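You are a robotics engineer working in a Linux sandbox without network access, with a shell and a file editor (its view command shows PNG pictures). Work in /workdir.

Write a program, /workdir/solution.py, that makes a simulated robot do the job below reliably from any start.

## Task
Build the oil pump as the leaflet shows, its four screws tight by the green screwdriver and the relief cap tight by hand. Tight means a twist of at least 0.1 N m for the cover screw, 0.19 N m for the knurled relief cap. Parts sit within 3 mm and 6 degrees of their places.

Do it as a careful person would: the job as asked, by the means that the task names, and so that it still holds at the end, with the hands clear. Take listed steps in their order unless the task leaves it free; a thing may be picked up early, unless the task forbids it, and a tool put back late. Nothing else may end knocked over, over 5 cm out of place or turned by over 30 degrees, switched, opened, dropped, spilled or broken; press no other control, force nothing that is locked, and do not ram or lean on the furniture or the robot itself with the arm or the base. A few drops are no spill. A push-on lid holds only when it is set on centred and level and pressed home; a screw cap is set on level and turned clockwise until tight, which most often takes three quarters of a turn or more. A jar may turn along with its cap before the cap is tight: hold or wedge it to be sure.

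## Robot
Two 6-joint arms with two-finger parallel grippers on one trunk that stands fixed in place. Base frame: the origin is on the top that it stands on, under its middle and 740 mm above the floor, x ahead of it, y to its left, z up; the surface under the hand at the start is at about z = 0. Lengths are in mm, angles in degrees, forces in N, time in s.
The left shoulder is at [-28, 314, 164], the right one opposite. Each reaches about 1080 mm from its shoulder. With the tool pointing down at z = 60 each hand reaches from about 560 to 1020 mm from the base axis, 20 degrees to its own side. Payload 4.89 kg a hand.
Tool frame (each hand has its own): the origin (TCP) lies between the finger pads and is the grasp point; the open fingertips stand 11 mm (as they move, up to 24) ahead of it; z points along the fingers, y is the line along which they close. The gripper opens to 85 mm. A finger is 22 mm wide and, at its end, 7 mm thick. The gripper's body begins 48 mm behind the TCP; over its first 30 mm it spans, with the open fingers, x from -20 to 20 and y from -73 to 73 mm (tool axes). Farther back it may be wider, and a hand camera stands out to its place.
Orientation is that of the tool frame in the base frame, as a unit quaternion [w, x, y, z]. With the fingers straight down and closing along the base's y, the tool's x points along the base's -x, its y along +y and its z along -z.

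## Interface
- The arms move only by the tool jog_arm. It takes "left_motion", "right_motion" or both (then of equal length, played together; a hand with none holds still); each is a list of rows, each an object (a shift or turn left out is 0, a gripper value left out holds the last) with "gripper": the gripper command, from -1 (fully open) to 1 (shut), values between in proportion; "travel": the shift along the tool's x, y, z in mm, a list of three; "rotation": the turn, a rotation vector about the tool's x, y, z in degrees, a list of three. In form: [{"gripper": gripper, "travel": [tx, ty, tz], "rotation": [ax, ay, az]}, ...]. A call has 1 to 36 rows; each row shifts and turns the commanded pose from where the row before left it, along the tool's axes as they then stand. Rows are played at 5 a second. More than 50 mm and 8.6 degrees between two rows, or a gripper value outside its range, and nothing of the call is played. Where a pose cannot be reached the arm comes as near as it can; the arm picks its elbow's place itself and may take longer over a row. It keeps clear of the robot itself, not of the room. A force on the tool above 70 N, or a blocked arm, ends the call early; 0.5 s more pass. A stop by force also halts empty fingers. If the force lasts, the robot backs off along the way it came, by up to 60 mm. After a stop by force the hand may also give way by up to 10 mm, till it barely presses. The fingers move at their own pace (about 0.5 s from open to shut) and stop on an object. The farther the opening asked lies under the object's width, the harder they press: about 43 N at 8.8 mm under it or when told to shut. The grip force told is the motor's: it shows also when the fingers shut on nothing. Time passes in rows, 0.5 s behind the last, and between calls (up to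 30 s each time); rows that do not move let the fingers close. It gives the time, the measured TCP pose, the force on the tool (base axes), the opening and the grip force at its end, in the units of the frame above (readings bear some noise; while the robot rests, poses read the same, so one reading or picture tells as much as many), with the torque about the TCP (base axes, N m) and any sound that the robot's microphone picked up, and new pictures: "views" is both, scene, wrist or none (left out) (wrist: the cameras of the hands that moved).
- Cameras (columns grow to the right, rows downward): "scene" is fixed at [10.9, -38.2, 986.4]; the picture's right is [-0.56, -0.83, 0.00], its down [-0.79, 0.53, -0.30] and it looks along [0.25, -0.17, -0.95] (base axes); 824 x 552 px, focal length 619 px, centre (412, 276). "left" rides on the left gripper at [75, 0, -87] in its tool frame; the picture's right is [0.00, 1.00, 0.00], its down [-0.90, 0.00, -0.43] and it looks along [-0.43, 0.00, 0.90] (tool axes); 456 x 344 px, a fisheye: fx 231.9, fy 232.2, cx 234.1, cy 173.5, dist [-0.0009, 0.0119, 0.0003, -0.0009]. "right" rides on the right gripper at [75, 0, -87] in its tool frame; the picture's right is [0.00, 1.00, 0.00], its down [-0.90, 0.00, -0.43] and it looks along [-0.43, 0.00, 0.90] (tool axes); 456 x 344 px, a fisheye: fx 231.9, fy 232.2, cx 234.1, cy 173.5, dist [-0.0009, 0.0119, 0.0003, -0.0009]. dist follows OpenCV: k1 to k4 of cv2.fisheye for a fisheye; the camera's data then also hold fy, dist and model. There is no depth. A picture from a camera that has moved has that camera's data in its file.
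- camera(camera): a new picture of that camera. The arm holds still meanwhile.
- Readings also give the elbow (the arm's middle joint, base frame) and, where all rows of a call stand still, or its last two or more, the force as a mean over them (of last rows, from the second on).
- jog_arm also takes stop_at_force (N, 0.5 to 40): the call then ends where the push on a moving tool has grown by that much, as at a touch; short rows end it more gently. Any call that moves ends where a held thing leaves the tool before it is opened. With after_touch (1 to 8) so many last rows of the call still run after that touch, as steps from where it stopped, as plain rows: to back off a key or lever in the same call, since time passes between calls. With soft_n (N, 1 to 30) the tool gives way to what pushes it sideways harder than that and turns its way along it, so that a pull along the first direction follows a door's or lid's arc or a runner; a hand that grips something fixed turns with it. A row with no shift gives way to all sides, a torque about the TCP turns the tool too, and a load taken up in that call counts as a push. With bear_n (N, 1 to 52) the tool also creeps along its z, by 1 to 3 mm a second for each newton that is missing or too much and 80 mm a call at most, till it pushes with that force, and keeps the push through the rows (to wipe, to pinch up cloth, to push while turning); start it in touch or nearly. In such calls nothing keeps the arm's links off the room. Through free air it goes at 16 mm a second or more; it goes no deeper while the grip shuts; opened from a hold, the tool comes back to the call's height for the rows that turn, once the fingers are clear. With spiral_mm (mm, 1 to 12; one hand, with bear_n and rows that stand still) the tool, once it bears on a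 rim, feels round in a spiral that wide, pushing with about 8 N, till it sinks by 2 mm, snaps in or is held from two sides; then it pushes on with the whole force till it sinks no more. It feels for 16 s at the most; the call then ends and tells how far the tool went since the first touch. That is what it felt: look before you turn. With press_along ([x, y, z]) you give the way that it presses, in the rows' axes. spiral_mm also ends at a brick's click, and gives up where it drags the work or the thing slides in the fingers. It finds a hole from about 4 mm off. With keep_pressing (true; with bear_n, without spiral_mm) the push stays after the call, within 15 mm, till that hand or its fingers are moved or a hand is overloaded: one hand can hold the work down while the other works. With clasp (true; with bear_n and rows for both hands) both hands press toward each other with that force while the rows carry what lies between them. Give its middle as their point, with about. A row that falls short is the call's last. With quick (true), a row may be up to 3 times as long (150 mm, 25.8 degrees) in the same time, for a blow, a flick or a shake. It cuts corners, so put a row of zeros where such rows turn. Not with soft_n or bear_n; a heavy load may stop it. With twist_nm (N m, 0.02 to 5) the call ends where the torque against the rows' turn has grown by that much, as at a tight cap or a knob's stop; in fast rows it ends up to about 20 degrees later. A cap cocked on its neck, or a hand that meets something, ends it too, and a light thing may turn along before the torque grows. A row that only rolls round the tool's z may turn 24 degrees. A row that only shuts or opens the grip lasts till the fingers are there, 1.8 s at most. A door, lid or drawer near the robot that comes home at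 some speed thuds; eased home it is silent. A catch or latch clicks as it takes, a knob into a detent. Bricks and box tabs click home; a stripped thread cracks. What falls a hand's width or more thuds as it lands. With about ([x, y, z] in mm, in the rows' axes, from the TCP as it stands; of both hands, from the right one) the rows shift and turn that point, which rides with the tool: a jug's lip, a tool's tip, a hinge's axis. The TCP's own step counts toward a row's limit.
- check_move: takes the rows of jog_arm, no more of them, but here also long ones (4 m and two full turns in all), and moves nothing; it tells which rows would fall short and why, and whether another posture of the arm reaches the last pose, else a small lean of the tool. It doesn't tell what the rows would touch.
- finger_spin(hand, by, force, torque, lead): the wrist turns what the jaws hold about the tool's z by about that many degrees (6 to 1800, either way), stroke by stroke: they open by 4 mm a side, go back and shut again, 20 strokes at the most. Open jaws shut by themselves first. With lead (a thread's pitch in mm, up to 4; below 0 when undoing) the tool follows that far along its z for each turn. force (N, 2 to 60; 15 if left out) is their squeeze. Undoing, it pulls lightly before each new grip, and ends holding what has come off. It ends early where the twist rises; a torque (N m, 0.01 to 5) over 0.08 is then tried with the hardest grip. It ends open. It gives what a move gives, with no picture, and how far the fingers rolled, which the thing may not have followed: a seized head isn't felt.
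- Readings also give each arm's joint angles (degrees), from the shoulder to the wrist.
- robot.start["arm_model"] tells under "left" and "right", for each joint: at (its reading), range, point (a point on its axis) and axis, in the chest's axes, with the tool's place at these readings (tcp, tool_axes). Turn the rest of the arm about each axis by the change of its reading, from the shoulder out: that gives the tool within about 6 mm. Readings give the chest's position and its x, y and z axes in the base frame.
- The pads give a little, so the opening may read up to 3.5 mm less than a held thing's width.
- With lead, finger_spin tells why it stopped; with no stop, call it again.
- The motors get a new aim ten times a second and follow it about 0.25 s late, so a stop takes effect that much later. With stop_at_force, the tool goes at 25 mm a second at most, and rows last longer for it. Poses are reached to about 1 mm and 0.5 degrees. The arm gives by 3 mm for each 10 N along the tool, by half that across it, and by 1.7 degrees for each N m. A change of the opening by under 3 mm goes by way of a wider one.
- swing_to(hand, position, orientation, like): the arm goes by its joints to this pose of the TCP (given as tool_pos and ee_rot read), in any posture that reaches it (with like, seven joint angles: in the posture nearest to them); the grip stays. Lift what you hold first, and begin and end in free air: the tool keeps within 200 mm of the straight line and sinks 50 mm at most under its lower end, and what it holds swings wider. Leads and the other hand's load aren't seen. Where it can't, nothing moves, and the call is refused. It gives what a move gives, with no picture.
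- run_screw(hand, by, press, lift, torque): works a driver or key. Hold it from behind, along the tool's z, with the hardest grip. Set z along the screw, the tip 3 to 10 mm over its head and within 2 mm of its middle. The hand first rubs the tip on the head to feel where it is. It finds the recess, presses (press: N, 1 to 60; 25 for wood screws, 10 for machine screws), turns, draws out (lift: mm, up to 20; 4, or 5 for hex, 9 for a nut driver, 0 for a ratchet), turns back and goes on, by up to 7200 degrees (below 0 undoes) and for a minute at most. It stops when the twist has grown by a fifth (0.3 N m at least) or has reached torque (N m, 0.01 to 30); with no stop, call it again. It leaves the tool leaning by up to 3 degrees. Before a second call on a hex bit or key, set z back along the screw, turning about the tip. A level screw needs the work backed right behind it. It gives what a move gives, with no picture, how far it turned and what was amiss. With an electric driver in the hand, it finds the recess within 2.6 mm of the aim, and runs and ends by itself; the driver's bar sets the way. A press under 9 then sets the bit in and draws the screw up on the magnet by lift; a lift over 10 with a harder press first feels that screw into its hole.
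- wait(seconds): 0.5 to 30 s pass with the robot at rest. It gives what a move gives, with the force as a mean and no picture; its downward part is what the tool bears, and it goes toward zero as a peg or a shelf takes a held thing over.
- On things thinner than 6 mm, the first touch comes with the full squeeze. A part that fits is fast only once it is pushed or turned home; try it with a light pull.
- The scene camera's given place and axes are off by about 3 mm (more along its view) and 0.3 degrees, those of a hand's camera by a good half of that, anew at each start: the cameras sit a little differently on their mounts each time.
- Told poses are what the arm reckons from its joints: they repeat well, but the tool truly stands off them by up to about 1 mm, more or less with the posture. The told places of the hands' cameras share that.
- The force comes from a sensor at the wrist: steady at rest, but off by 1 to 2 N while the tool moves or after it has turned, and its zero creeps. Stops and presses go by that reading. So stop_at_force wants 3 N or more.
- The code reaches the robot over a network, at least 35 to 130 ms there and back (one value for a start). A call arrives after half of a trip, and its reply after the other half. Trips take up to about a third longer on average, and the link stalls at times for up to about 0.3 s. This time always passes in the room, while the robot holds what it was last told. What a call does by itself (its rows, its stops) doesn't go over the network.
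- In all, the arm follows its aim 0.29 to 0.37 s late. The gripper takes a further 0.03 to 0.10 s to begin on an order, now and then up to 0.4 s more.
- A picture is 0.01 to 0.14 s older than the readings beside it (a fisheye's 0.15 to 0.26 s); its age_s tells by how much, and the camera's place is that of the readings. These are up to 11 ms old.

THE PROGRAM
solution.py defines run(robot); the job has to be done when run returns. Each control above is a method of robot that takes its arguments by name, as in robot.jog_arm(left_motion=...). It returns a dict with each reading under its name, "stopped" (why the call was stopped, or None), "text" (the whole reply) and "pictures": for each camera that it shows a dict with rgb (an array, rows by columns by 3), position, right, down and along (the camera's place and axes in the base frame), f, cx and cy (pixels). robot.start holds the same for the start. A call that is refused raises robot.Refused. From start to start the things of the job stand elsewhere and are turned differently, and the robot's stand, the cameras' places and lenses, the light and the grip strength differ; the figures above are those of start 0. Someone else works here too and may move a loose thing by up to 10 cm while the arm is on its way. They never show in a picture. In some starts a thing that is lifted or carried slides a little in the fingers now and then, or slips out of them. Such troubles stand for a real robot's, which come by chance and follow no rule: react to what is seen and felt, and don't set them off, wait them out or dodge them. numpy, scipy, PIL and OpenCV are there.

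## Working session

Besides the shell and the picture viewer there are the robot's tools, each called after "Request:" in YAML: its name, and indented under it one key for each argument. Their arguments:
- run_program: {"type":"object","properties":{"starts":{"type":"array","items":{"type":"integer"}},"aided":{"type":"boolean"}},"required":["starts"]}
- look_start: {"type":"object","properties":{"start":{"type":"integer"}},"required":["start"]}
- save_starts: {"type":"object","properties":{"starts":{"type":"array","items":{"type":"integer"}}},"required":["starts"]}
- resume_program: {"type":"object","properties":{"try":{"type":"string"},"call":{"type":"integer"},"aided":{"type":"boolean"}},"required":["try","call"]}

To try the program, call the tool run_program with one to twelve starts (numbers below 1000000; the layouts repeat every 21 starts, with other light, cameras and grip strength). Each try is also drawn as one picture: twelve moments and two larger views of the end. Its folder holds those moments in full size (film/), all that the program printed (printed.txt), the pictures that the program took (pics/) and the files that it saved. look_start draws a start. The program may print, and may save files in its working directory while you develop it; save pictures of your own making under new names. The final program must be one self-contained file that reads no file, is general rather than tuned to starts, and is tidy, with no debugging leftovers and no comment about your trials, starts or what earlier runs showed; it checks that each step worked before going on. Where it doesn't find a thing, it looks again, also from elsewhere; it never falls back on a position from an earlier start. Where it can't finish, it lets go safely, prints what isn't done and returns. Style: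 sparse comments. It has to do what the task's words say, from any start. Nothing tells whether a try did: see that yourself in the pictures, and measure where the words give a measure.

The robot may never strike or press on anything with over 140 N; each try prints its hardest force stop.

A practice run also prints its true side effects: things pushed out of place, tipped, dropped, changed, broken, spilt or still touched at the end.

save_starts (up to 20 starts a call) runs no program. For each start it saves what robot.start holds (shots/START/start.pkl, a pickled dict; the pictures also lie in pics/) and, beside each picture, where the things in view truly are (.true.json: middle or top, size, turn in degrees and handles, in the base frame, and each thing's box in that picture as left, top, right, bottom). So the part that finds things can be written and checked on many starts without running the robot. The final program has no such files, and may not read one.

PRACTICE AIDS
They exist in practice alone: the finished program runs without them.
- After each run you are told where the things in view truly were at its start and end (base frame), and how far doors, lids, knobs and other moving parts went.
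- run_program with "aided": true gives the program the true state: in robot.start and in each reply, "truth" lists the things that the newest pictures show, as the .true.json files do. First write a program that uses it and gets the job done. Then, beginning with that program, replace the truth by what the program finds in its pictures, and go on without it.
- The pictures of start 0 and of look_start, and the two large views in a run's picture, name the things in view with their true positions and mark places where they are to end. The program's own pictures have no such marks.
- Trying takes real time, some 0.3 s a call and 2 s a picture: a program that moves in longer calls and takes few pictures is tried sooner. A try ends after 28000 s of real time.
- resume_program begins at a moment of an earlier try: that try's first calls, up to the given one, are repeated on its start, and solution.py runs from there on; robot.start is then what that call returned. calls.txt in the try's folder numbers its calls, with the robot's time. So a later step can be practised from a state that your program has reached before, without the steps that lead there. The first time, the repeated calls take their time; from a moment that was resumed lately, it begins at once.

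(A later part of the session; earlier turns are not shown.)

Request:
run_program:
  starts: [22,23,24,25,27,28,29,31,34,35,39,40]
  aided: true

```text
start 22: the program ran to its end; ended at 2106 s after 845 calls; force stops 0; side effects: none; picture: runs/031_start22/film.png
truly, at the start (base frame, mm): dowel pin middle [260.0, -360.0, 25.0], turned -90.0 degrees; dowel pin middle [260.0, -398.0, 25.0], turned -90.0 degrees; gear housing middle [387.0, 5.0, 9.0], turned -87.0 degrees; long-shafted drive gear middle [474.0, -257.0, 34.0], turned 18.0 degrees; black idler gear middle [165.0, -4.0, 26.0], turned -138.0 degrees; pump cover middle [444.0, -133.0, 6.0], turned -54.0 degrees; bronze bush middle [141.0, -100.0, 10.0], turned 114.0 degrees; bronze bush middle [495.0, 58.0, 10.0], turned 111.0 degrees; relief piston middle [377.0, -317.0, 11.0], turned -133.0 degrees; relief spring middle [207.0, -256.0, 13.0], turned 159.0 degrees; cover screw middle [373.0, -359.0, 20.0], turned -39.0 degrees; cover screw middle [383.0, -549.0, 20.0], turned -56.0 degrees; cover screw middle [393.0, -277.0, 20.0], turned 126.0 degrees; cover screw middle [346.0, -524.0, 20.0], turned -90.0 degrees; knurled relief cap middle [399.0, -232.0, 19.0], turned -23.0 degrees; green cross screwdriver middle [452.0, -412.0, 15.0], turned -98.0 degrees
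truly, at the end (base frame, mm): dowel pin middle [300.0, -142.0, 37.0], turned -75.0 degrees; dowel pin middle [300.0, -232.0, 37.0], turned -75.0 degrees; gear housing middle [300.0, -187.0, 37.0], turned -90.0 degrees; long-shafted drive gear middle [300.0, -172.0, 51.0], turned 34.0 degrees; black idler gear middle [300.0, -203.0, 43.0], turned 165.0 degrees; pump cover middle [300.0, -187.0, 52.0], turned -90.0 degrees; bronze bush middle [300.0, -204.0, 57.0], turned 131.0 degrees; bronze bush middle [301.0, -171.0, 57.0], turned 97.0 degrees; relief piston middle [300.0, -279.0, 33.0], turned -142.0 degrees; relief spring middle [300.0, -280.0, 57.0], turned 158.0 degrees; cover screw middle [280.0, -230.0, 42.0], turned -140.0 degrees; cover screw middle [320.0, -230.0, 42.0], turned -150.0 degrees; cover screw middle [320.0, -144.0, 42.0], turned 8.0 degrees; cover screw middle [280.0, -144.0, 42.0], turned -13.0 degrees; knurled relief cap middle [300.0, -279.0, 59.0], turned -23.0 degrees; filter bowl middle [315.0, 338.0, 78.0], turned -90.0 degrees
[652] setback: the screw is not where it was
[721] setback: the screw is not where it was
[2105] the pump is built

start 23: the program ran to its end; ended at 2000 s after 764 calls; force stops 0; side effects: none; picture: runs/031_start23/film.png
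truly, at the start (base frame, mm): dowel pin middle [260.0, -660.0, 25.0], turned -90.0 degrees; dowel pin middle [260.0, -698.0, 25.0], turned -90.0 degrees; gear housing middle [431.0, -281.0, 9.0], turned 144.0 degrees; long-shafted drive gear middle [137.0, -246.0, 34.0], turned -102.0 degrees; black idler gear middle [427.0, -543.0, 26.0], turned 88.0 degrees; pump cover middle [445.0, -426.0, 6.0], turned 117.0 degrees; bronze bush middle [356.0, -170.0, 10.0], turned 84.0 degrees; bronze bush middle [198.0, -326.0, 10.0], turned -113.0 degrees; relief piston middle [209.0, -552.0, 11.0], turned -73.0 degrees; relief spring middle [247.0, -804.0, 13.0], turned -24.0 degrees; cover screw middle [125.0, -539.0, 20.0], turned -69.0 degrees; cover screw middle [320.0, -698.0, 24.0], turned -90.0 degrees; cover screw middle [320.0, -736.0, 24.0], turned -90.0 degrees; cover screw middle [192.0, -766.0, 20.0], turned -59.0 degrees; knurled relief cap middle [357.0, -484.0, 19.0], turned 115.0 degrees; cartridge filter leaflet middle [624.0, 38.0, 133.0], turned -90.0 degrees
truly, at the end (base frame, mm): gear housing middle [300.0, -487.0, 37.0], turned 89.0 degrees; long-shafted drive gear middle [300.0, -472.0, 51.0], turned -57.0 degrees; black idler gear middle [300.0, -504.0, 43.0], turned 73.0 degrees; pump cover middle [300.0, -488.0, 52.0], turned 89.0 degrees; bronze bush middle [300.0, -472.0, 57.0], turned 54.0 degrees; bronze bush middle [300.0, -504.0, 57.0], turned -100.0 degrees; relief piston middle [300.0, -579.0, 33.0], turned -53.0 degrees; relief spring middle [300.0, -579.0, 57.0], turned -9.0 degrees; cover screw middle [320.0, -530.0, 42.0], turned 87.0 degrees; cover screw middle [280.0, -530.0, 42.0], turned 154.0 degrees; cover screw middle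 [280.0, -444.0, 42.0], turned 150.0 degrees; cover screw middle [320.0, -444.0, 42.0], turned -130.0 degrees; knurled relief cap middle [300.0, -579.0, 59.0], turned 88.0 degrees; clear rocker cover middle [450.0, 418.0, 43.0], turned -90.0 degrees; pushrod middle [326.0, 351.0, 39.0], turned -90.0 degrees; pushrod middle [326.0, 391.0, 39.0], turned -90.0 degrees
[2000] the pump is built

start 24: the program ran to its end; ended at 2419 s after 944 calls; force stops 0; side effects: none; picture: runs/031_start24/film.png
truly, at the start (base frame, mm): dowel pin middle [260.0, -360.0, 25.0], turned -90.0 degrees; dowel pin middle [260.0, -398.0, 25.0], turned -90.0 degrees; gear housing middle [433.0, 22.0, 9.0], turned -137.0 degrees; long-shafted drive gear middle [99.0, -61.0, 34.0], turned -126.0 degrees; black idler gear middle [383.0, -271.0, 26.0], turned -22.0 degrees; pump cover middle [454.0, -153.0, 6.0], turned -69.0 degrees; bronze bush middle [133.0, -254.0, 10.0], turned 94.0 degrees; bronze bush middle [129.0, -198.0, 10.0], turned 12.0 degrees; relief piston middle [341.0, -535.0, 11.0], turned 71.0 degrees; relief spring middle [197.0, -265.0, 13.0], turned 131.0 degrees; cover screw middle [192.0, -221.0, 20.0], turned 130.0 degrees; cover screw middle [388.0, -345.0, 20.0], turned 123.0 degrees; cover screw middle [369.0, -409.0, 20.0], turned -107.0 degrees; cover screw middle [382.0, -472.0, 20.0], turned 179.0 degrees; knurled relief cap middle [450.0, -260.0, 19.0], turned -111.0 degrees; oil pump leaflet middle [619.0, -174.0, 133.0], turned -91.0 degrees
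truly, at the end (base frame, mm): dowel pin middle [300.0, -142.0, 37.0], turned -78.0 degrees; dowel pin middle [300.0, -232.0, 37.0], turned -79.0 degrees; gear housing middle [300.0, -187.0, 37.0], turned -90.0 degrees; long-shafted drive gear middle [300.0, -171.0, 51.0], turned -150.0 degrees; black idler gear middle [300.0, -203.0, 43.0], turned 27.0 degrees; pump cover middle [300.0, -187.0, 52.0], turned -90.0 degrees; bronze bush middle [300.0, -203.0, 57.0], turned 107.0 degrees; bronze bush middle [300.0, -171.0, 57.0], turned 25.0 degrees; relief spring middle [300.0, -279.0, 57.0], turned 129.0 degrees; cover screw middle [320.0, -144.0, 42.0], turned -23.0 degrees; cover screw middle [280.0, -230.0, 42.0], turned 22.0 degrees; cover screw middle [280.0, -144.0, 42.0], turned -146.0 degrees; cover screw middle [320.0, -230.0, 42.0], turned 93.0 degrees; knurled relief cap middle [300.0, -279.0, 59.0], turned -124.0 degrees; filter bowl middle [315.0, 338.0, 78.0], turned -90.0 degrees; cartridge filter leaflet middle [624.0, 338.0, 133.0], turned -90.0 degrees
[518] setback: the fingers did not shut on the cover
[1861] setback: the screw is not known to be tight: the bit has found no recess
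[2418] the pump is built

start 25: the program ran to its end; ended at 2180 s after 887 calls; force stops 0; side effects: none; picture: runs/031_start25/film.png
truly, at the start (base frame, mm): dowel pin middle [260.0, -660.0, 25.0], turned -90.0 degrees; dowel pin middle [260.0, -698.0, 25.0], turned -90.0 degrees; gear housing middle [461.0, -354.0, 9.0], turned -115.0 degrees; long-shafted drive gear middle [372.0, -345.0, 34.0], turned 34.0 degrees; black idler gear middle [190.0, -522.0, 26.0], turned 166.0 degrees; pump cover middle [449.0, -526.0, 6.0], turned -126.0 degrees; bronze bush middle [523.0, -254.0, 10.0], turned -67.0 degrees; bronze bush middle [197.0, -406.0, 10.0], turned 167.0 degrees; relief piston middle [387.0, -432.0, 11.0], turned -110.0 degrees; relief spring middle [259.0, -826.0, 13.0], turned -129.0 degrees; cover screw middle [375.0, -628.0, 20.0], turned -55.0 degrees; cover screw middle [141.0, -709.0, 20.0], turned 71.0 degrees; cover screw middle [190.0, -696.0, 20.0], turned 7.0 degrees; cover screw middle [134.0, -791.0, 20.0], turned 17.0 degrees; knurled relief cap middle [232.0, -591.0, 19.0], turned -33.0 degrees; new filter element middle [337.0, -97.0, 47.0], turned -90.0 degrees
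truly, at the end (base frame, mm): gear housing middle [300.0, -488.0, 37.0], turned -90.0 degrees; long-shafted drive gear middle [300.0, -472.0, 51.0], turned 3.0 degrees; black idler gear middle [300.0, -504.0, 43.0], turned 121.0 degrees; pump cover middle [300.0, -488.0, 52.0], turned -90.0 degrees; bronze bush middle [300.0, -472.0, 57.0], turned -113.0 degrees; bronze bush middle [300.0, -503.0, 57.0], turned -148.0 degrees; relief piston middle [300.0, -580.0, 33.0], turned -141.0 degrees; relief spring middle [299.0, -580.0, 57.0], turned -99.0 degrees; cover screw middle [320.0, -444.0, 42.0], turned -176.0 degrees; cover screw middle [320.0, -530.0, 42.0], turned -32.0 degrees; cover screw middle [280.0, -530.0, 42.0], turned -74.0 degrees; cover screw middle [280.0, -444.0, 42.0], turned -63.0 degrees; knurled relief cap middle [300.0, -579.0, 59.0], turned -33.0 degrees; scrap tray middle [325.0, 183.0, 15.0], turned -90.0 degrees; filter bowl middle [315.0, 38.0, 78.0], turned -90.0 degrees; cartridge filter leaflet middle [624.0, 38.0, 133.0], turned -90.0 degrees
[1713] setback: the screw is not known to be tight: the bit has found no recess
[2006] setback: the fingers did not shut on the spring
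[2180] the pump is built

start 27: the program ran to its end; ended at 2018 s after 765 calls; force stops 0; side effects: none; picture: runs/031_start27/film.png
truly, at the start (base frame, mm): dowel pin middle [260.0, -360.0, 25.0], turned -90.0 degrees; dowel pin middle [260.0, -398.0, 25.0], turned -90.0 degrees; gear housing middle [160.0, -187.0, 9.0], turned -70.0 degrees; long-shafted drive gear middle [312.0, 88.0, 34.0], turned -150.0 degrees; black idler gear middle [196.0, 38.0, 26.0], turned -42.0 degrees; pump cover middle [425.0, -106.0, 6.0], turned -177.0 degrees; bronze bush middle [449.0, -19.0, 10.0], turned -159.0 degrees; bronze bush middle [243.0, -98.0, 10.0], turned 56.0 degrees; relief piston middle [108.0, -299.0, 11.0], turned 25.0 degrees; relief spring middle [486.0, -321.0, 13.0], turned -173.0 degrees; cover screw middle [429.0, -212.0, 20.0], turned 59.0 degrees; cover screw middle [220.0, -358.0, 20.0], turned -41.0 degrees; cover screw middle [320.0, -436.0, 24.0], turned -90.0 degrees; cover screw middle [320.0, -474.0, 24.0], turned -90.0 degrees; knurled relief cap middle [362.0, -173.0, 19.0], turned -68.0 degrees; green cross screwdriver middle [391.0, -443.0, 15.0], turned -80.0 degrees
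truly, at the end (base frame, mm): dowel pin middle [300.0, -142.0, 37.0], turned -76.0 degrees; dowel pin middle [300.0, -232.0, 37.0], turned -75.0 degrees; gear housing middle [300.0, -187.0, 37.0], turned -90.0 degrees; long-shafted drive gear middle [300.0, -171.0, 51.0], turned -149.0 degrees; black idler gear middle [300.0, -203.0, 43.0], turned -87.0 degrees; pump cover middle [301.0, -187.0, 52.0], turned 90.0 degrees; bronze bush middle [301.0, -171.0, 57.0], turned -173.0 degrees; bronze bush middle [301.0, -203.0, 57.0], turned 42.0 degrees; relief piston middle [300.0, -279.0, 33.0], turned 54.0 degrees; relief spring middle [301.0, -279.0, 57.0], turned -172.0 degrees; cover screw middle [320.0, -144.0, 42.0], turned -64.0 degrees; cover screw middle [280.0, -230.0, 42.0], turned -156.0 degrees; cover screw middle [320.0, -230.0, 42.0], turned 179.0 degrees; cover screw middle [280.0, -144.0, 42.0], turned 164.0 degrees; knurled relief cap middle [300.0, -279.0, 59.0], turned -82.0 degrees; filter bowl middle [315.0, 338.0, 78.0], turned -90.0 degrees
[2018] the pump is built

start 28: the program ran to its end; ended at 2463 s after 931 calls; force stops 0; side effects: none; picture: runs/031_start28/film.png
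truly, at the start (base frame, mm): dowel pin middle [260.0, -360.0, 25.0], turned -90.0 degrees; dowel pin middle [260.0, -398.0, 25.0], turned -90.0 degrees; gear housing middle [427.0, -74.0, 9.0], turned 121.0 degrees; long-shafted drive gear middle [171.0, -130.0, 34.0], turned 129.0 degrees; black idler gear middle [278.0, 115.0, 26.0], turned 108.0 degrees; pump cover middle [168.0, -262.0, 6.0], turned 71.0 degrees; bronze bush middle [503.0, 92.0, 10.0], turned 106.0 degrees; bronze bush middle [396.0, -218.0, 10.0], turned -160.0 degrees; relief piston middle [386.0, -498.0, 11.0], turned -90.0 degrees; relief spring middle [381.0, -367.0, 13.0], turned 119.0 degrees; cover screw middle [394.0, -174.0, 20.0], turned -21.0 degrees; cover screw middle [375.0, -278.0, 20.0], turned 156.0 degrees; cover screw middle [400.0, -404.0, 20.0], turned -154.0 degrees; cover screw middle [321.0, -519.0, 20.0], turned 49.0 degrees; knurled relief cap middle [473.0, -256.0, 19.0], turned -88.0 degrees; green cross screwdriver middle [449.0, -412.0, 15.0], turned -91.0 degrees
truly, at the end (base frame, mm): gear housing middle [300.0, -187.0, 37.0], turned 90.0 degrees; long-shafted drive gear middle [300.0, -171.0, 51.0], turned 100.0 degrees; black idler gear middle [300.0, -203.0, 43.0], turned 96.0 degrees; pump cover middle [300.0, -187.0, 52.0], turned 90.0 degrees; bronze bush middle [300.0, -203.0, 57.0], turned 82.0 degrees; bronze bush middle [300.0, -171.0, 57.0], turned -144.0 degrees; relief piston middle [300.0, -280.0, 33.0], turned -80.0 degrees; relief spring middle [300.0, -279.0, 57.0], turned 131.0 degrees; cover screw middle [320.0, -144.0, 42.0], turned -136.0 degrees; cover screw middle [280.0, -230.0, 42.0], turned 42.0 degrees; cover screw middle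 [280.0, -144.0, 42.0], turned 82.0 degrees; cover screw middle [320.0, -230.0, 42.0], turned 0.0 degrees; knurled relief cap middle [300.0, -279.0, 59.0], turned -85.0 degrees; filter bowl middle [315.0, 338.0, 78.0], turned -90.0 degrees; cartridge filter leaflet middle [624.0, 338.0, 133.0], turned -90.0 degrees; new filter element middle [337.0, 203.0, 47.0], turned -90.0 degrees
[380] setback: the fingers met something beside the housing
[1183] setback: the screw is not known to be tight: the driver has shifted
[1631] setback: the screw is not known to be tight: the bit has found no recess
[2463] the pump is built

start 29: the program ran to its end; ended at 2624 s after 1093 calls; force stops 0; side effects: none; picture: runs/031_start29/film.png
truly, at the start (base frame, mm): gear housing middle [409.0, -406.0, 9.0], turned 177.0 degrees; long-shafted drive gear middle [524.0, -313.0, 34.0], turned -26.0 degrees; black idler gear middle [354.0, -661.0, 26.0], turned 152.0 degrees; pump cover middle [413.0, -544.0, 6.0], turned -100.0 degrees; bronze bush middle [446.0, -277.0, 10.0], turned -31.0 degrees; bronze bush middle [134.0, -633.0, 10.0], turned 148.0 degrees; relief piston middle [169.0, -824.0, 11.0], turned -102.0 degrees; relief spring middle [235.0, -608.0, 13.0], turned -122.0 degrees; cover screw middle [368.0, -732.0, 20.0], turned -47.0 degrees; cover screw middle [210.0, -772.0, 20.0], turned -78.0 degrees; cover screw middle [359.0, -938.0, 20.0], turned 34.0 degrees; knurled relief cap middle [456.0, -636.0, 19.0], turned 7.0 degrees; cartridge filter leaflet middle [624.0, -62.0, 133.0], turned -90.0 degrees; filter bowl middle [315.0, -62.0, 78.0], turned -90.0 degrees; new filter element middle [337.0, -198.0, 47.0], turned -90.0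 degrees; scrap tray middle [325.0, 82.0, 15.0], turned -90.0 degrees
truly, at the end (base frame, mm): gear housing middle [300.0, -587.0, 37.0], turned 90.0 degrees; long-shafted drive gear middle [300.0, -572.0, 51.0], turned -6.0 degrees; pump cover middle [300.0, -587.0, 52.0], turned -90.0 degrees; bronze bush middle [300.0, -572.0, 57.0], turned -91.0 degrees; bronze bush middle [300.0, -604.0, 57.0], turned 112.0 degrees; relief piston middle [300.0, -679.0, 33.0], turned -68.0 degrees; relief spring middle [299.0, -680.0, 57.0], turned -82.0 degrees; knurled relief cap middle [300.0, -679.0, 59.0], turned -20.0 degrees; clear rocker cover middle [450.0, 317.0, 43.0], turned -90.0 degrees; pushrod middle [326.0, 250.0, 39.0], turned -90.0 degrees; pushrod middle [326.0, 210.0, 39.0], turned -90.0 degrees; scrap tray middle [325.0, 82.0, 15.0], turned -90.0 degrees
[491] setback: the idler is not in its seat
[817] setback: the screw does not go in
[823] setback: stopped on the way: stopped in row 13 (right hand): the held thing left the tool; the commanded pose is now th
[1187] setback: stopped on the way: stopped in row 1 (right hand): the held thing left the tool; the commanded pose is now the
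[1648] setback: the screw is not known to be tight: the bit has found no recess
[1686] setback: stopped on the way: stopped in row 11 (right hand): the held thing left the tool; the commanded pose is now th
[2623] the pump is built

start 31: the program ran to its end; ended at 2224 s after 855 calls; force stops 1, the hardest at 70 N; side effects: none; picture: runs/031_start31/film.png
truly, at the start (base frame, mm): dowel pin middle [260.0, -360.0, 25.0], turned -90.0 degrees; dowel pin middle [260.0, -398.0, 25.0], turned -90.0 degrees; gear housing middle [370.0, -274.0, 9.0], turned 90.0 degrees; long-shafted drive gear middle [418.0, 24.0, 34.0], turned 105.0 degrees; black idler gear middle [87.0, -66.0, 26.0], turned -148.0 degrees; pump cover middle [410.0, -121.0, 6.0], turned -57.0 degrees; bronze bush middle [312.0, 95.0, 10.0], turned -82.0 degrees; bronze bush middle [221.0, 88.0, 10.0], turned 29.0 degrees; relief piston middle [397.0, -403.0, 11.0], turned 113.0 degrees; relief spring middle [194.0, -269.0, 13.0], turned 164.0 degrees; cover screw middle [320.0, -360.0, 24.0], turned -90.0 degrees; cover screw middle [439.0, -317.0, 20.0], turned 53.0 degrees; cover screw middle [324.0, -530.0, 20.0], turned 120.0 degrees; cover screw middle [235.0, -540.0, 20.0], turned -64.0 degrees; knurled relief cap middle [449.0, -227.0, 19.0], turned 170.0 degrees; green cross screwdriver middle [487.0, -379.0, 15.0], turned -88.0 degrees
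truly, at the end (base frame, mm): dowel pin middle [300.0, -143.0, 37.0], turned -77.0 degrees; dowel pin middle [300.0, -233.0, 37.0], turned -76.0 degrees; gear housing middle [301.0, -188.0, 37.0], turned 90.0 degrees; long-shafted drive gear middle [300.0, -172.0, 51.0], turned 165.0 degrees; black idler gear middle [300.0, -204.0, 43.0], turned -145.0 degrees; pump cover middle [301.0, -188.0, 52.0], turned -90.0 degrees; bronze bush middle [301.0, -204.0, 57.0], turned -134.0 degrees; bronze bush middle [300.0, -172.0, 57.0], turned -2.0 degrees; relief piston middle [300.0, -280.0, 33.0], turned 132.0 degrees; relief spring middle [300.0, -279.0, 57.0], turned 167.0 degrees; cover screw middle [280.0, -230.0, 42.0], turned 174.0 degrees; cover screw middle [320.0, -144.0, 42.0], turned -49.0 degrees; cover screw middle [280.0, -144.0, 42.0], turned 71.0 degrees; cover screw middle [320.0, -230.0, 42.0], turned 6.0 degrees; knurled relief cap middle [300.0, -279.0, 59.0], turned 172.0 degrees; filter bowl middle [315.0, 338.0, 78.0], turned -90.0 degrees
[360] setback: the fingers did not shut on the housing
[1618] setback: the screw is not known to be tight: the bit has found no recess
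[2223] the pump is built

start 34: the program ran to its end; ended at 2492 s after 1022 calls; force stops 0; side effects: none; picture: runs/031_start34/film.png
truly, at the start (base frame, mm): dowel pin middle [260.0, -360.0, 25.0], turned -90.0 degrees; dowel pin middle [260.0, -398.0, 25.0], turned -90.0 degrees; gear housing middle [441.0, 117.0, 9.0], turned -89.0 degrees; long-shafted drive gear middle [372.0, 69.0, 34.0], turned 66.0 degrees; black idler gear middle [172.0, -96.0, 26.0], turned -108.0 degrees; pump cover middle [436.0, -67.0, 6.0], turned 4.0 degrees; bronze bush middle [368.0, -269.0, 10.0], turned -10.0 degrees; bronze bush middle [424.0, 11.0, 10.0], turned 16.0 degrees; relief piston middle [230.0, -290.0, 11.0], turned -124.0 degrees; relief spring middle [315.0, -332.0, 13.0], turned 172.0 degrees; cover screw middle [374.0, -326.0, 20.0], turned -151.0 degrees; cover screw middle [392.0, -424.0, 20.0], turned -98.0 degrees; cover screw middle [345.0, -543.0, 20.0], turned -33.0 degrees; cover screw middle [383.0, -498.0, 20.0], turned 144.0 degrees; knurled relief cap middle [453.0, -248.0, 19.0], turned -5.0 degrees; green cross screwdriver middle [451.0, -428.0, 15.0], turned -92.0 degrees
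truly, at the end (base frame, mm): dowel pin middle [300.0, -143.0, 37.0], turned -76.0 degrees; dowel pin middle [300.0, -233.0, 37.0], turned -77.0 degrees; gear housing middle [300.0, -188.0, 37.0], turned -90.0 degrees; long-shafted drive gear middle [300.0, -172.0, 51.0], turned 5.0 degrees; black idler gear middle [300.0, -204.0, 43.0], turned -95.0 degrees; pump cover middle [301.0, -188.0, 52.0], turned -90.0 degrees; bronze bush middle [300.0, -172.0, 57.0], turned 51.0 degrees; bronze bush middle [301.0, -204.0, 57.0], turned 15.0 degrees; relief spring middle [301.0, -279.0, 57.0], turned 172.0 degrees; cover screw middle [320.0, -144.0, 42.0], turned 113.0 degrees; cover screw middle [280.0, -230.0, 42.0], turned -177.0 degrees; cover screw middle [320.0, -230.0, 42.0], turned -93.0 degrees; cover screw middle [280.0, -144.0, 42.0], turned 152.0 degrees; knurled relief cap middle [300.0, -279.0, 59.0], turned -19.0 degrees; filter bowl middle [315.0, 338.0, 78.0], turned -90.0 degrees; cartridge filter leaflet middle [624.0, 338.0, 133.0], turned -90.0 degrees
[418] setback: the fingers did not shut on the drive
[1389] setback: the screw is not known to be tight: the bit has found no recess
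[1666] setback: the screw is not known to be tight: the bit has found no recess
[1982] setback: the screw is not known to be tight: the bit has found no recess
[2491] the pump is built

start 35: the program ran to its end; ended at 2094 s after 852 calls; force stops 0; side effects: none; picture: runs/031_start35/film.png
truly, at the start (base frame, mm): gear housing middle [144.0, -632.0, 9.0], turned -99.0 degrees; long-shafted drive gear middle [237.0, -274.0, 16.0], turned -162.0 degrees; black idler gear middle [366.0, -524.0, 26.0], turned 2.0 degrees; pump cover middle [432.0, -540.0, 6.0], turned -88.0 degrees; bronze bush middle [342.0, -312.0, 10.0], turned 40.0 degrees; bronze bush middle [362.0, -593.0, 10.0], turned 80.0 degrees; relief piston middle [389.0, -637.0, 11.0], turned -121.0 degrees; relief spring middle [350.0, -637.0, 13.0], turned -31.0 degrees; cover screw middle [386.0, -678.0, 20.0], turned -154.0 degrees; cover screw middle [305.0, -821.0, 20.0], turned 131.0 degrees; cover screw middle [445.0, -774.0, 20.0], turned -140.0 degrees; cover screw middle [141.0, -860.0, 20.0], turned -43.0 degrees; knurled relief cap middle [317.0, -686.0, 19.0], turned -89.0 degrees; cartridge filter leaflet middle [574.0, -62.0, 133.0], turned -90.0 degrees; filter bowl middle [265.0, -62.0, 78.0], turned -90.0 degrees; green cross screwdriver middle [385.0, -812.0, 15.0], turned -90.0 degrees
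truly, at the end (base frame, mm): gear housing middle [251.0, -588.0, 37.0], turned -90.0 degrees; long-shafted drive gear middle [250.0, -571.0, 51.0], turned 114.0 degrees; pump cover middle [250.0, -588.0, 52.0], turned -90.0 degrees; bronze bush middle [250.0, -604.0, 57.0], turned -21.0 degrees; bronze bush middle [250.0, -571.0, 57.0], turned 48.0 degrees; relief piston middle [250.0, -680.0, 33.0], turned -147.0 degrees; relief spring middle [250.0, -679.0, 57.0], turned -38.0 degrees; knurled relief cap middle [250.0, -679.0, 59.0], turned -103.0 degrees; clear rocker cover middle [400.0, 318.0, 43.0], turned -90.0 degrees; pushrod middle [276.0, 251.0, 39.0], turned -90.0 degrees; pushrod middle [276.0, 211.0, 39.0], turned -90.0 degrees; green cross screwdriver middle [386.0, -810.0, 15.0], turned -91.0 degrees
[657] setback: the fingers did not shut on the bush
[2093] the pump is built

start 39: the program ran to its end; ended at 2079 s after 729 calls; force stops 0; side effects: pump driver is still touched; picture: runs/031_start39/film.png
truly, at the start (base frame, mm): gear housing middle [396.0, -161.0, 9.0], turned 24.0 degrees; long-shafted drive gear middle [53.0, -260.0, 34.0], turned 179.0 degrees; black idler gear middle [149.0, -149.0, 26.0], turned 7.0 degrees; pump cover middle [387.0, -376.0, 6.0], turned -80.0 degrees; bronze bush middle [253.0, -144.0, 10.0], turned 31.0 degrees; bronze bush middle [315.0, -360.0, 10.0], turned -138.0 degrees; relief piston middle [323.0, -640.0, 7.0], turned -93.0 degrees; relief spring middle [198.0, -772.0, 13.0], turned 94.0 degrees; cover screw middle [270.0, -610.0, 24.0], turned -90.0 degrees; cover screw middle [326.0, -698.0, 20.0], turned 107.0 degrees; cover screw middle [231.0, -781.0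, 20.0], turned -93.0 degrees; cover screw middle [97.0, -731.0, 20.0], turned 57.0 degrees; knurled relief cap middle [369.0, -500.0, 19.0], turned 11.0 degrees; new filter element middle [287.0, -47.0, 47.0], turned -90.0 degrees; filter bowl middle [265.0, 88.0, 78.0], turned -90.0 degrees; cartridge filter leaflet middle [574.0, 88.0, 133.0], turned -90.0 degrees
truly, at the end (base frame, mm): dowel pin middle [250.0, -392.0, 37.0], turned -56.0 degrees; gear housing middle [250.0, -437.0, 37.0], turned -90.0 degrees; long-shafted drive gear middle [250.0, -421.0, 51.0], turned -137.0 degrees; black idler gear middle [250.0, -453.0, 43.0], turned -96.0 degrees; pump cover middle [250.0, -437.0, 52.0], turned -90.0 degrees; bronze bush middle [250.0, -453.0, 57.0], turned -110.0 degrees; bronze bush middle [250.0, -421.0, 57.0], turned -146.0 degrees; relief piston middle [340.0, -550.0, 7.0], turned -38.0 degrees; relief spring middle [198.0, -772.0, 13.0], turned 94.0 degrees; cover screw middle [230.0, -480.0, 42.0], turned -179.0 degrees; cover screw middle [270.0, -394.0, 42.0], turned 3.0 degrees; cover screw middle [270.0, -480.0, 42.0], turned 85.0 degrees; cover screw middle [230.0, -394.0, 42.0], turned 117.0 degrees; knurled relief cap middle [369.0, -500.0, 19.0], turned 11.0 degrees; green cross screwdriver middle [253.0, -301.0, 331.0], turned 0.0 degrees; new filter element middle [287.0, -47.0, 47.0], turned -90.0 degrees
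[626] setback: a straight move ended early: stopped in row 6 (left hand): the held thing left the tool; the commanded pose is
[786] setback: stopped on the way: stopped in row 2 (right hand): the held thing left the tool; the commanded pose is now the
[2072] setback: no free way to the driver
[2073] setback: no free way to the driver
[2074] setback: no free way to the driver
[2075] setback: no free way to the driver
[2076] setback: no free way to the driver
[2077] setback: no free way to the driver
aborted

start 40: the program ran to its end; ended at 2234 s after 871 calls; force stops 0; side effects: none; picture: runs/031_start40/film.png
truly, at the start (base frame, mm): dowel pin middle [260.0, -360.0, 25.0], turned -90.0 degrees; dowel pin middle [260.0, -398.0, 25.0], turned -90.0 degrees; gear housing middle [405.0, -98.0, 9.0], turned 159.0 degrees; long-shafted drive gear middle [319.0, 84.0, 34.0], turned -19.0 degrees; black idler gear middle [176.0, 2.0, 17.0], turned -95.0 degrees; pump cover middle [176.0, -128.0, 6.0], turned 40.0 degrees; bronze bush middle [148.0, 43.0, 10.0], turned 83.0 degrees; bronze bush middle [443.0, 8.0, 10.0], turned 135.0 degrees; relief piston middle [263.0, -542.0, 11.0], turned 63.0 degrees; relief spring middle [163.0, -258.0, 13.0], turned -152.0 degrees; cover screw middle [372.0, -287.0, 20.0], turned 50.0 degrees; cover screw middle [357.0, -353.0, 20.0], turned -37.0 degrees; cover screw middle [396.0, -475.0, 20.0], turned -8.0 degrees; cover screw middle [223.0, -521.0, 20.0], turned -29.0 degrees; knurled relief cap middle [386.0, -237.0, 19.0], turned 145.0 degrees; oil pump leaflet middle [621.0, -253.0, 133.0], turned -90.0 degrees
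truly, at the end (base frame, mm): dowel pin middle [300.0, -142.0, 37.0], turned -77.0 degrees; dowel pin middle [300.0, -232.0, 37.0], turned -79.0 degrees; gear housing middle [300.0, -187.0, 37.0], turned 90.0 degrees; long-shafted drive gear middle [300.0, -171.0, 51.0], turned -56.0 degrees; black idler gear middle [300.0, -203.0, 43.0], turned -31.0 degrees; pump cover middle [300.0, -187.0, 52.0], turned 90.0 degrees; bronze bush middle [300.0, -203.0, 57.0], turned 69.0 degrees; bronze bush middle [300.0, -171.0, 57.0], turned 157.0 degrees; relief spring middle [300.0, -279.0, 57.0], turned -138.0 degrees; cover screw middle [320.0, -144.0, 42.0], turned -66.0 degrees; cover screw middle [280.0, -230.0, 42.0], turned -134.0 degrees; cover screw middle [280.0, -144.0, 42.0], turned -100.0 degrees; cover screw middle [320.0, -230.0, 42.0], turned 105.0 degrees; knurled relief cap middle [300.0, -279.0, 59.0], turned 148.0 degrees; filter bowl middle [315.0, 338.0, 78.0], turned -90.0 degrees; cartridge filter leaflet middle [624.0, 338.0, 133.0], turned -90.0 degrees
[1768] setback: the screw is not known to be tight: the bit has found no recess
[2233] the pump is built
```

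```bash
cd /workdir; ls; ls runs | tail -20; wc -l src/*.py; tail -60 runs/031_start39/trace.txt
```

```text
dev
exps
last.sh
mk.sh
pics
runs
shots
solution.py
src
start0
v
029_start15
029_start16
029_start17
029_start18
029_start19
029_start5
029_start9
030_start19
031_start22
031_start23
031_start24
031_start25
031_start27
031_start28
031_start29
031_start31
031_start34
031_start35
031_start39
031_start40
    84 src/10_geom.py
   114 src/20_shapes.py
   101 src/30_arm.py
   284 src/40_robot.py
   152 src/45_grasp.py
   119 src/50_view.py
   115 src/52_edges.py
   359 src/53_find.py
    80 src/55_look.py
   302 src/60_handle.py
   173 src/65_fit.py
   221 src/70_driver.py
    65 src/75_run.py
  2169 total
[1214 p73 c554]   proud screw 0.1
[1214 p73 c554] DONE screw
[1214 p73 c554] TAKE driver [ 130.3 -252.8   12.7] tilt 86 right cost 0.0 w33/50 pitch 90 to False False
[1221 p74 c559]   there True true-belief [-0.1 -3.3  3.1] tilt 0
[1227 p74 c562]   gap 33.1 off [ 0.2  0.  -0.2]
[1251 p75 c572]   sighted by left (array([-1.4,  0. , -2.4]), array([-0. ,  0.5,  0. ])) true-belief [ 3.3  1.  -0.2] tilt 86
[1259 p75 c575]   gap 24.2 off [-0.   0.   0.5]
[1263 p75 c578] HANDED to left (array([0. , 0.8, 0.1]), array([ 0.1, -0. ,  0. ])) 24.2
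[1275 p75 c583]   gap 33.1 off [-0.2 -0.   0.6]
[1280 p75 c586] HANDED to right (array([-0.1, -0. , -0.6]), array([ 0., -0.,  0.])) 33.1
[1283 p76 c590]   sighted by left (array([-1. ,  0. , -0.7]), array([ 0. ,  0.5, -0. ])) true-belief [3.6 0.8 0.1] tilt 86
[1308 p80 c604] GAUGED True (array([-0.7, -2.1,  0.4]), array([-0.4,  0.3,  0. ]))
[1314 p80 c605] SCREW [20.  43.  67.5] lean 0.0 [-32.6 -50.3 133.8  83.5  90.  -12.6]
[1317 p81 c608]   hover driver gap 33.1 true-belief [ 3.6 -2.  -1.4] tilt 86
[1317 p81 c608]   station [ 0.1  0.1 -0. ]
[1323 p81 c610]   sink [20.3 42.8 67.3] row 14: touch
[1389 p81 c612]   work [19.3 40.9 69.5] lean 0.1 q6 130 gap 33.1 turned: 914.0
[1444 p81 c613]   work [19.  40.7 66.8] lean 0.2 q6 111 gap 32.4 turned: 906.0
[1454 p81 c614]   work [20.5 40.7 60.9] lean 0.4 q6 54 gap 32.4 turned: 116.0; stopped: the twist has grown
[1456 p81 c616] TIGHT (20, 43, 0)
[1467 p82 c621]   sighted by left (array([ 0.2, -2.1, -0. ]), array([-0.4,  0.1,  0. ])) true-belief [ 3.7 -0.6 -1. ] tilt 87
[1491 p86 c635] GAUGED True (array([ 0.3, -1.5,  0.4]), array([-0.2,  0.1,  0. ]))
[1498 p86 c636] SCREW [-20.  -43.   67.5] lean 3.5 [-58.2 -51.7 133.6  80.   93.  -18.2]
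[1504 p87 c640]   hover driver gap 32.4 true-belief [ 2.1 -3.6 -1.3] tilt 89
[1504 p87 c640]   station [ 0.5  0.1 -0. ]
[1509 p87 c642]   sink [-20.1 -43.   66.9] row 14: touch
[1574 p87 c644]   work [-21.  -45.   69.6] lean 3.2 q6 127 gap 32.0 turned: 814.0
[1628 p87 c645]   work [-19.8 -44.9  67.3] lean 3.5 q6 109 gap 31.6 turned: 907.0
[1646 p87 c646]   work [-20.3 -43.2  60.7] lean 3.1 q6 -64 gap 31.6 turned: 184.0; stopped: the twist has grown
[1648 p87 c648] TIGHT (-20, -43, 0)
[1659 p88 c654]   sighted by left (array([-0.3, -1.5,  0.3]), array([-0.2,  0.4,  0. ])) true-belief [ 3.7 -0.8 -0.3] tilt 87
[1683 p92 c668] GAUGED True (array([ 1.1, -0.5,  0.8]), array([-0.3,  0.1,  0. ]))
[1690 p92 c669] SCREW [-20.   43.   67.5] lean 2.5 [-33.4 -56.8 134.7  78.1  92.5 -13.4]
[1693 p93 c672]   hover driver gap 31.6 true-belief [ 4.6 -1.5 -0.8] tilt 87
[1693 p93 c672]   station [ 0.2 -0.1 -0. ]
[1699 p93 c674]   sink [-20.4  42.7  67.8] row 13: touch
[1757 p93 c676]   work [-20.6  42.6  70. ] lean 2.3 q6 132 gap 31.6 turned: 481.0
[1802 p93 c677]   work [-21.1  42.9  68.1] lean 2.6 q6 117 gap 31.6 turned: 726.0
[1849 p93 c678]   work [-20.4  41.3  61.3] lean 2.7 q6 26 gap 31.6 turned: 637.0; stopped: the twist has grown
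[1851 p93 c680] TIGHT (-20, 43, 0)
[1861 p94 c685]   sighted by left (array([ 0.9, -0.5,  0.2]), array([-0.3,  0. ,  0. ])) true-belief [ 4.1  0.1 -0. ] tilt 87
[1885 p98 c699] GAUGED True (array([ 1.5, -1.2,  0.8]), array([-0.1, -0.5,  0. ]))
[1891 p98 c700] SCREW [ 20.  -43.   67.5] lean 0.0 [-53.7 -48.1 133.5  85.3  90.  -13.7]
[1895 p99 c703]   hover driver gap 31.6 true-belief [ 1.5 -3.5 -1.2] tilt 87
[1895 p99 c703]   station [-0.   0.2  0. ]
[1900 p99 c705]   sink [ 19.9 -43.6  67.1] row 13: touch
[1959 p99 c707]   work [ 18.5 -44.   70.2] lean 0.5 q6 135 gap 31.6 turned: 471.0
[2007 p99 c708]   work [ 19.  -44.3  67.9] lean 0.5 q6 119 gap 31.6 turned: 816.0
[2047 p99 c709]   work [ 20.1 -43.8  59. ] lean 0.6 q6 -54 gap 31.6 turned: 547.0; stopped: the twist has grown
[2049 p99 c711] TIGHT (20, -43, 0)
[2059 p100 c716]   sighted by left (array([ 1.8, -1.2,  2.6]), array([-0.1, -0.5,  0. ])) true-belief [ 3.9 -0.3 -0.5] tilt 87
[2066 p100 c719]   gap 24.6 off [-1.4  0.   0. ]
[2070 p100 c722] HANDED to left (array([-0. ,  0.3,  1.4]), array([ 0.1, -0. ,  0. ])) 24.6
[2072 p100 c723] !! setback: no free way to the driver
[2073 p100 c724] !! setback: no free way to the driver
[2074 p100 c725] !! setback: no free way to the driver
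[2075 p100 c726] !! setback: no free way to the driver
[2076 p100 c727] !! setback: no free way to the driver
[2077 p100 c728] !! setback: no free way to the driver
[2079 p100 c729] END real 2517
```

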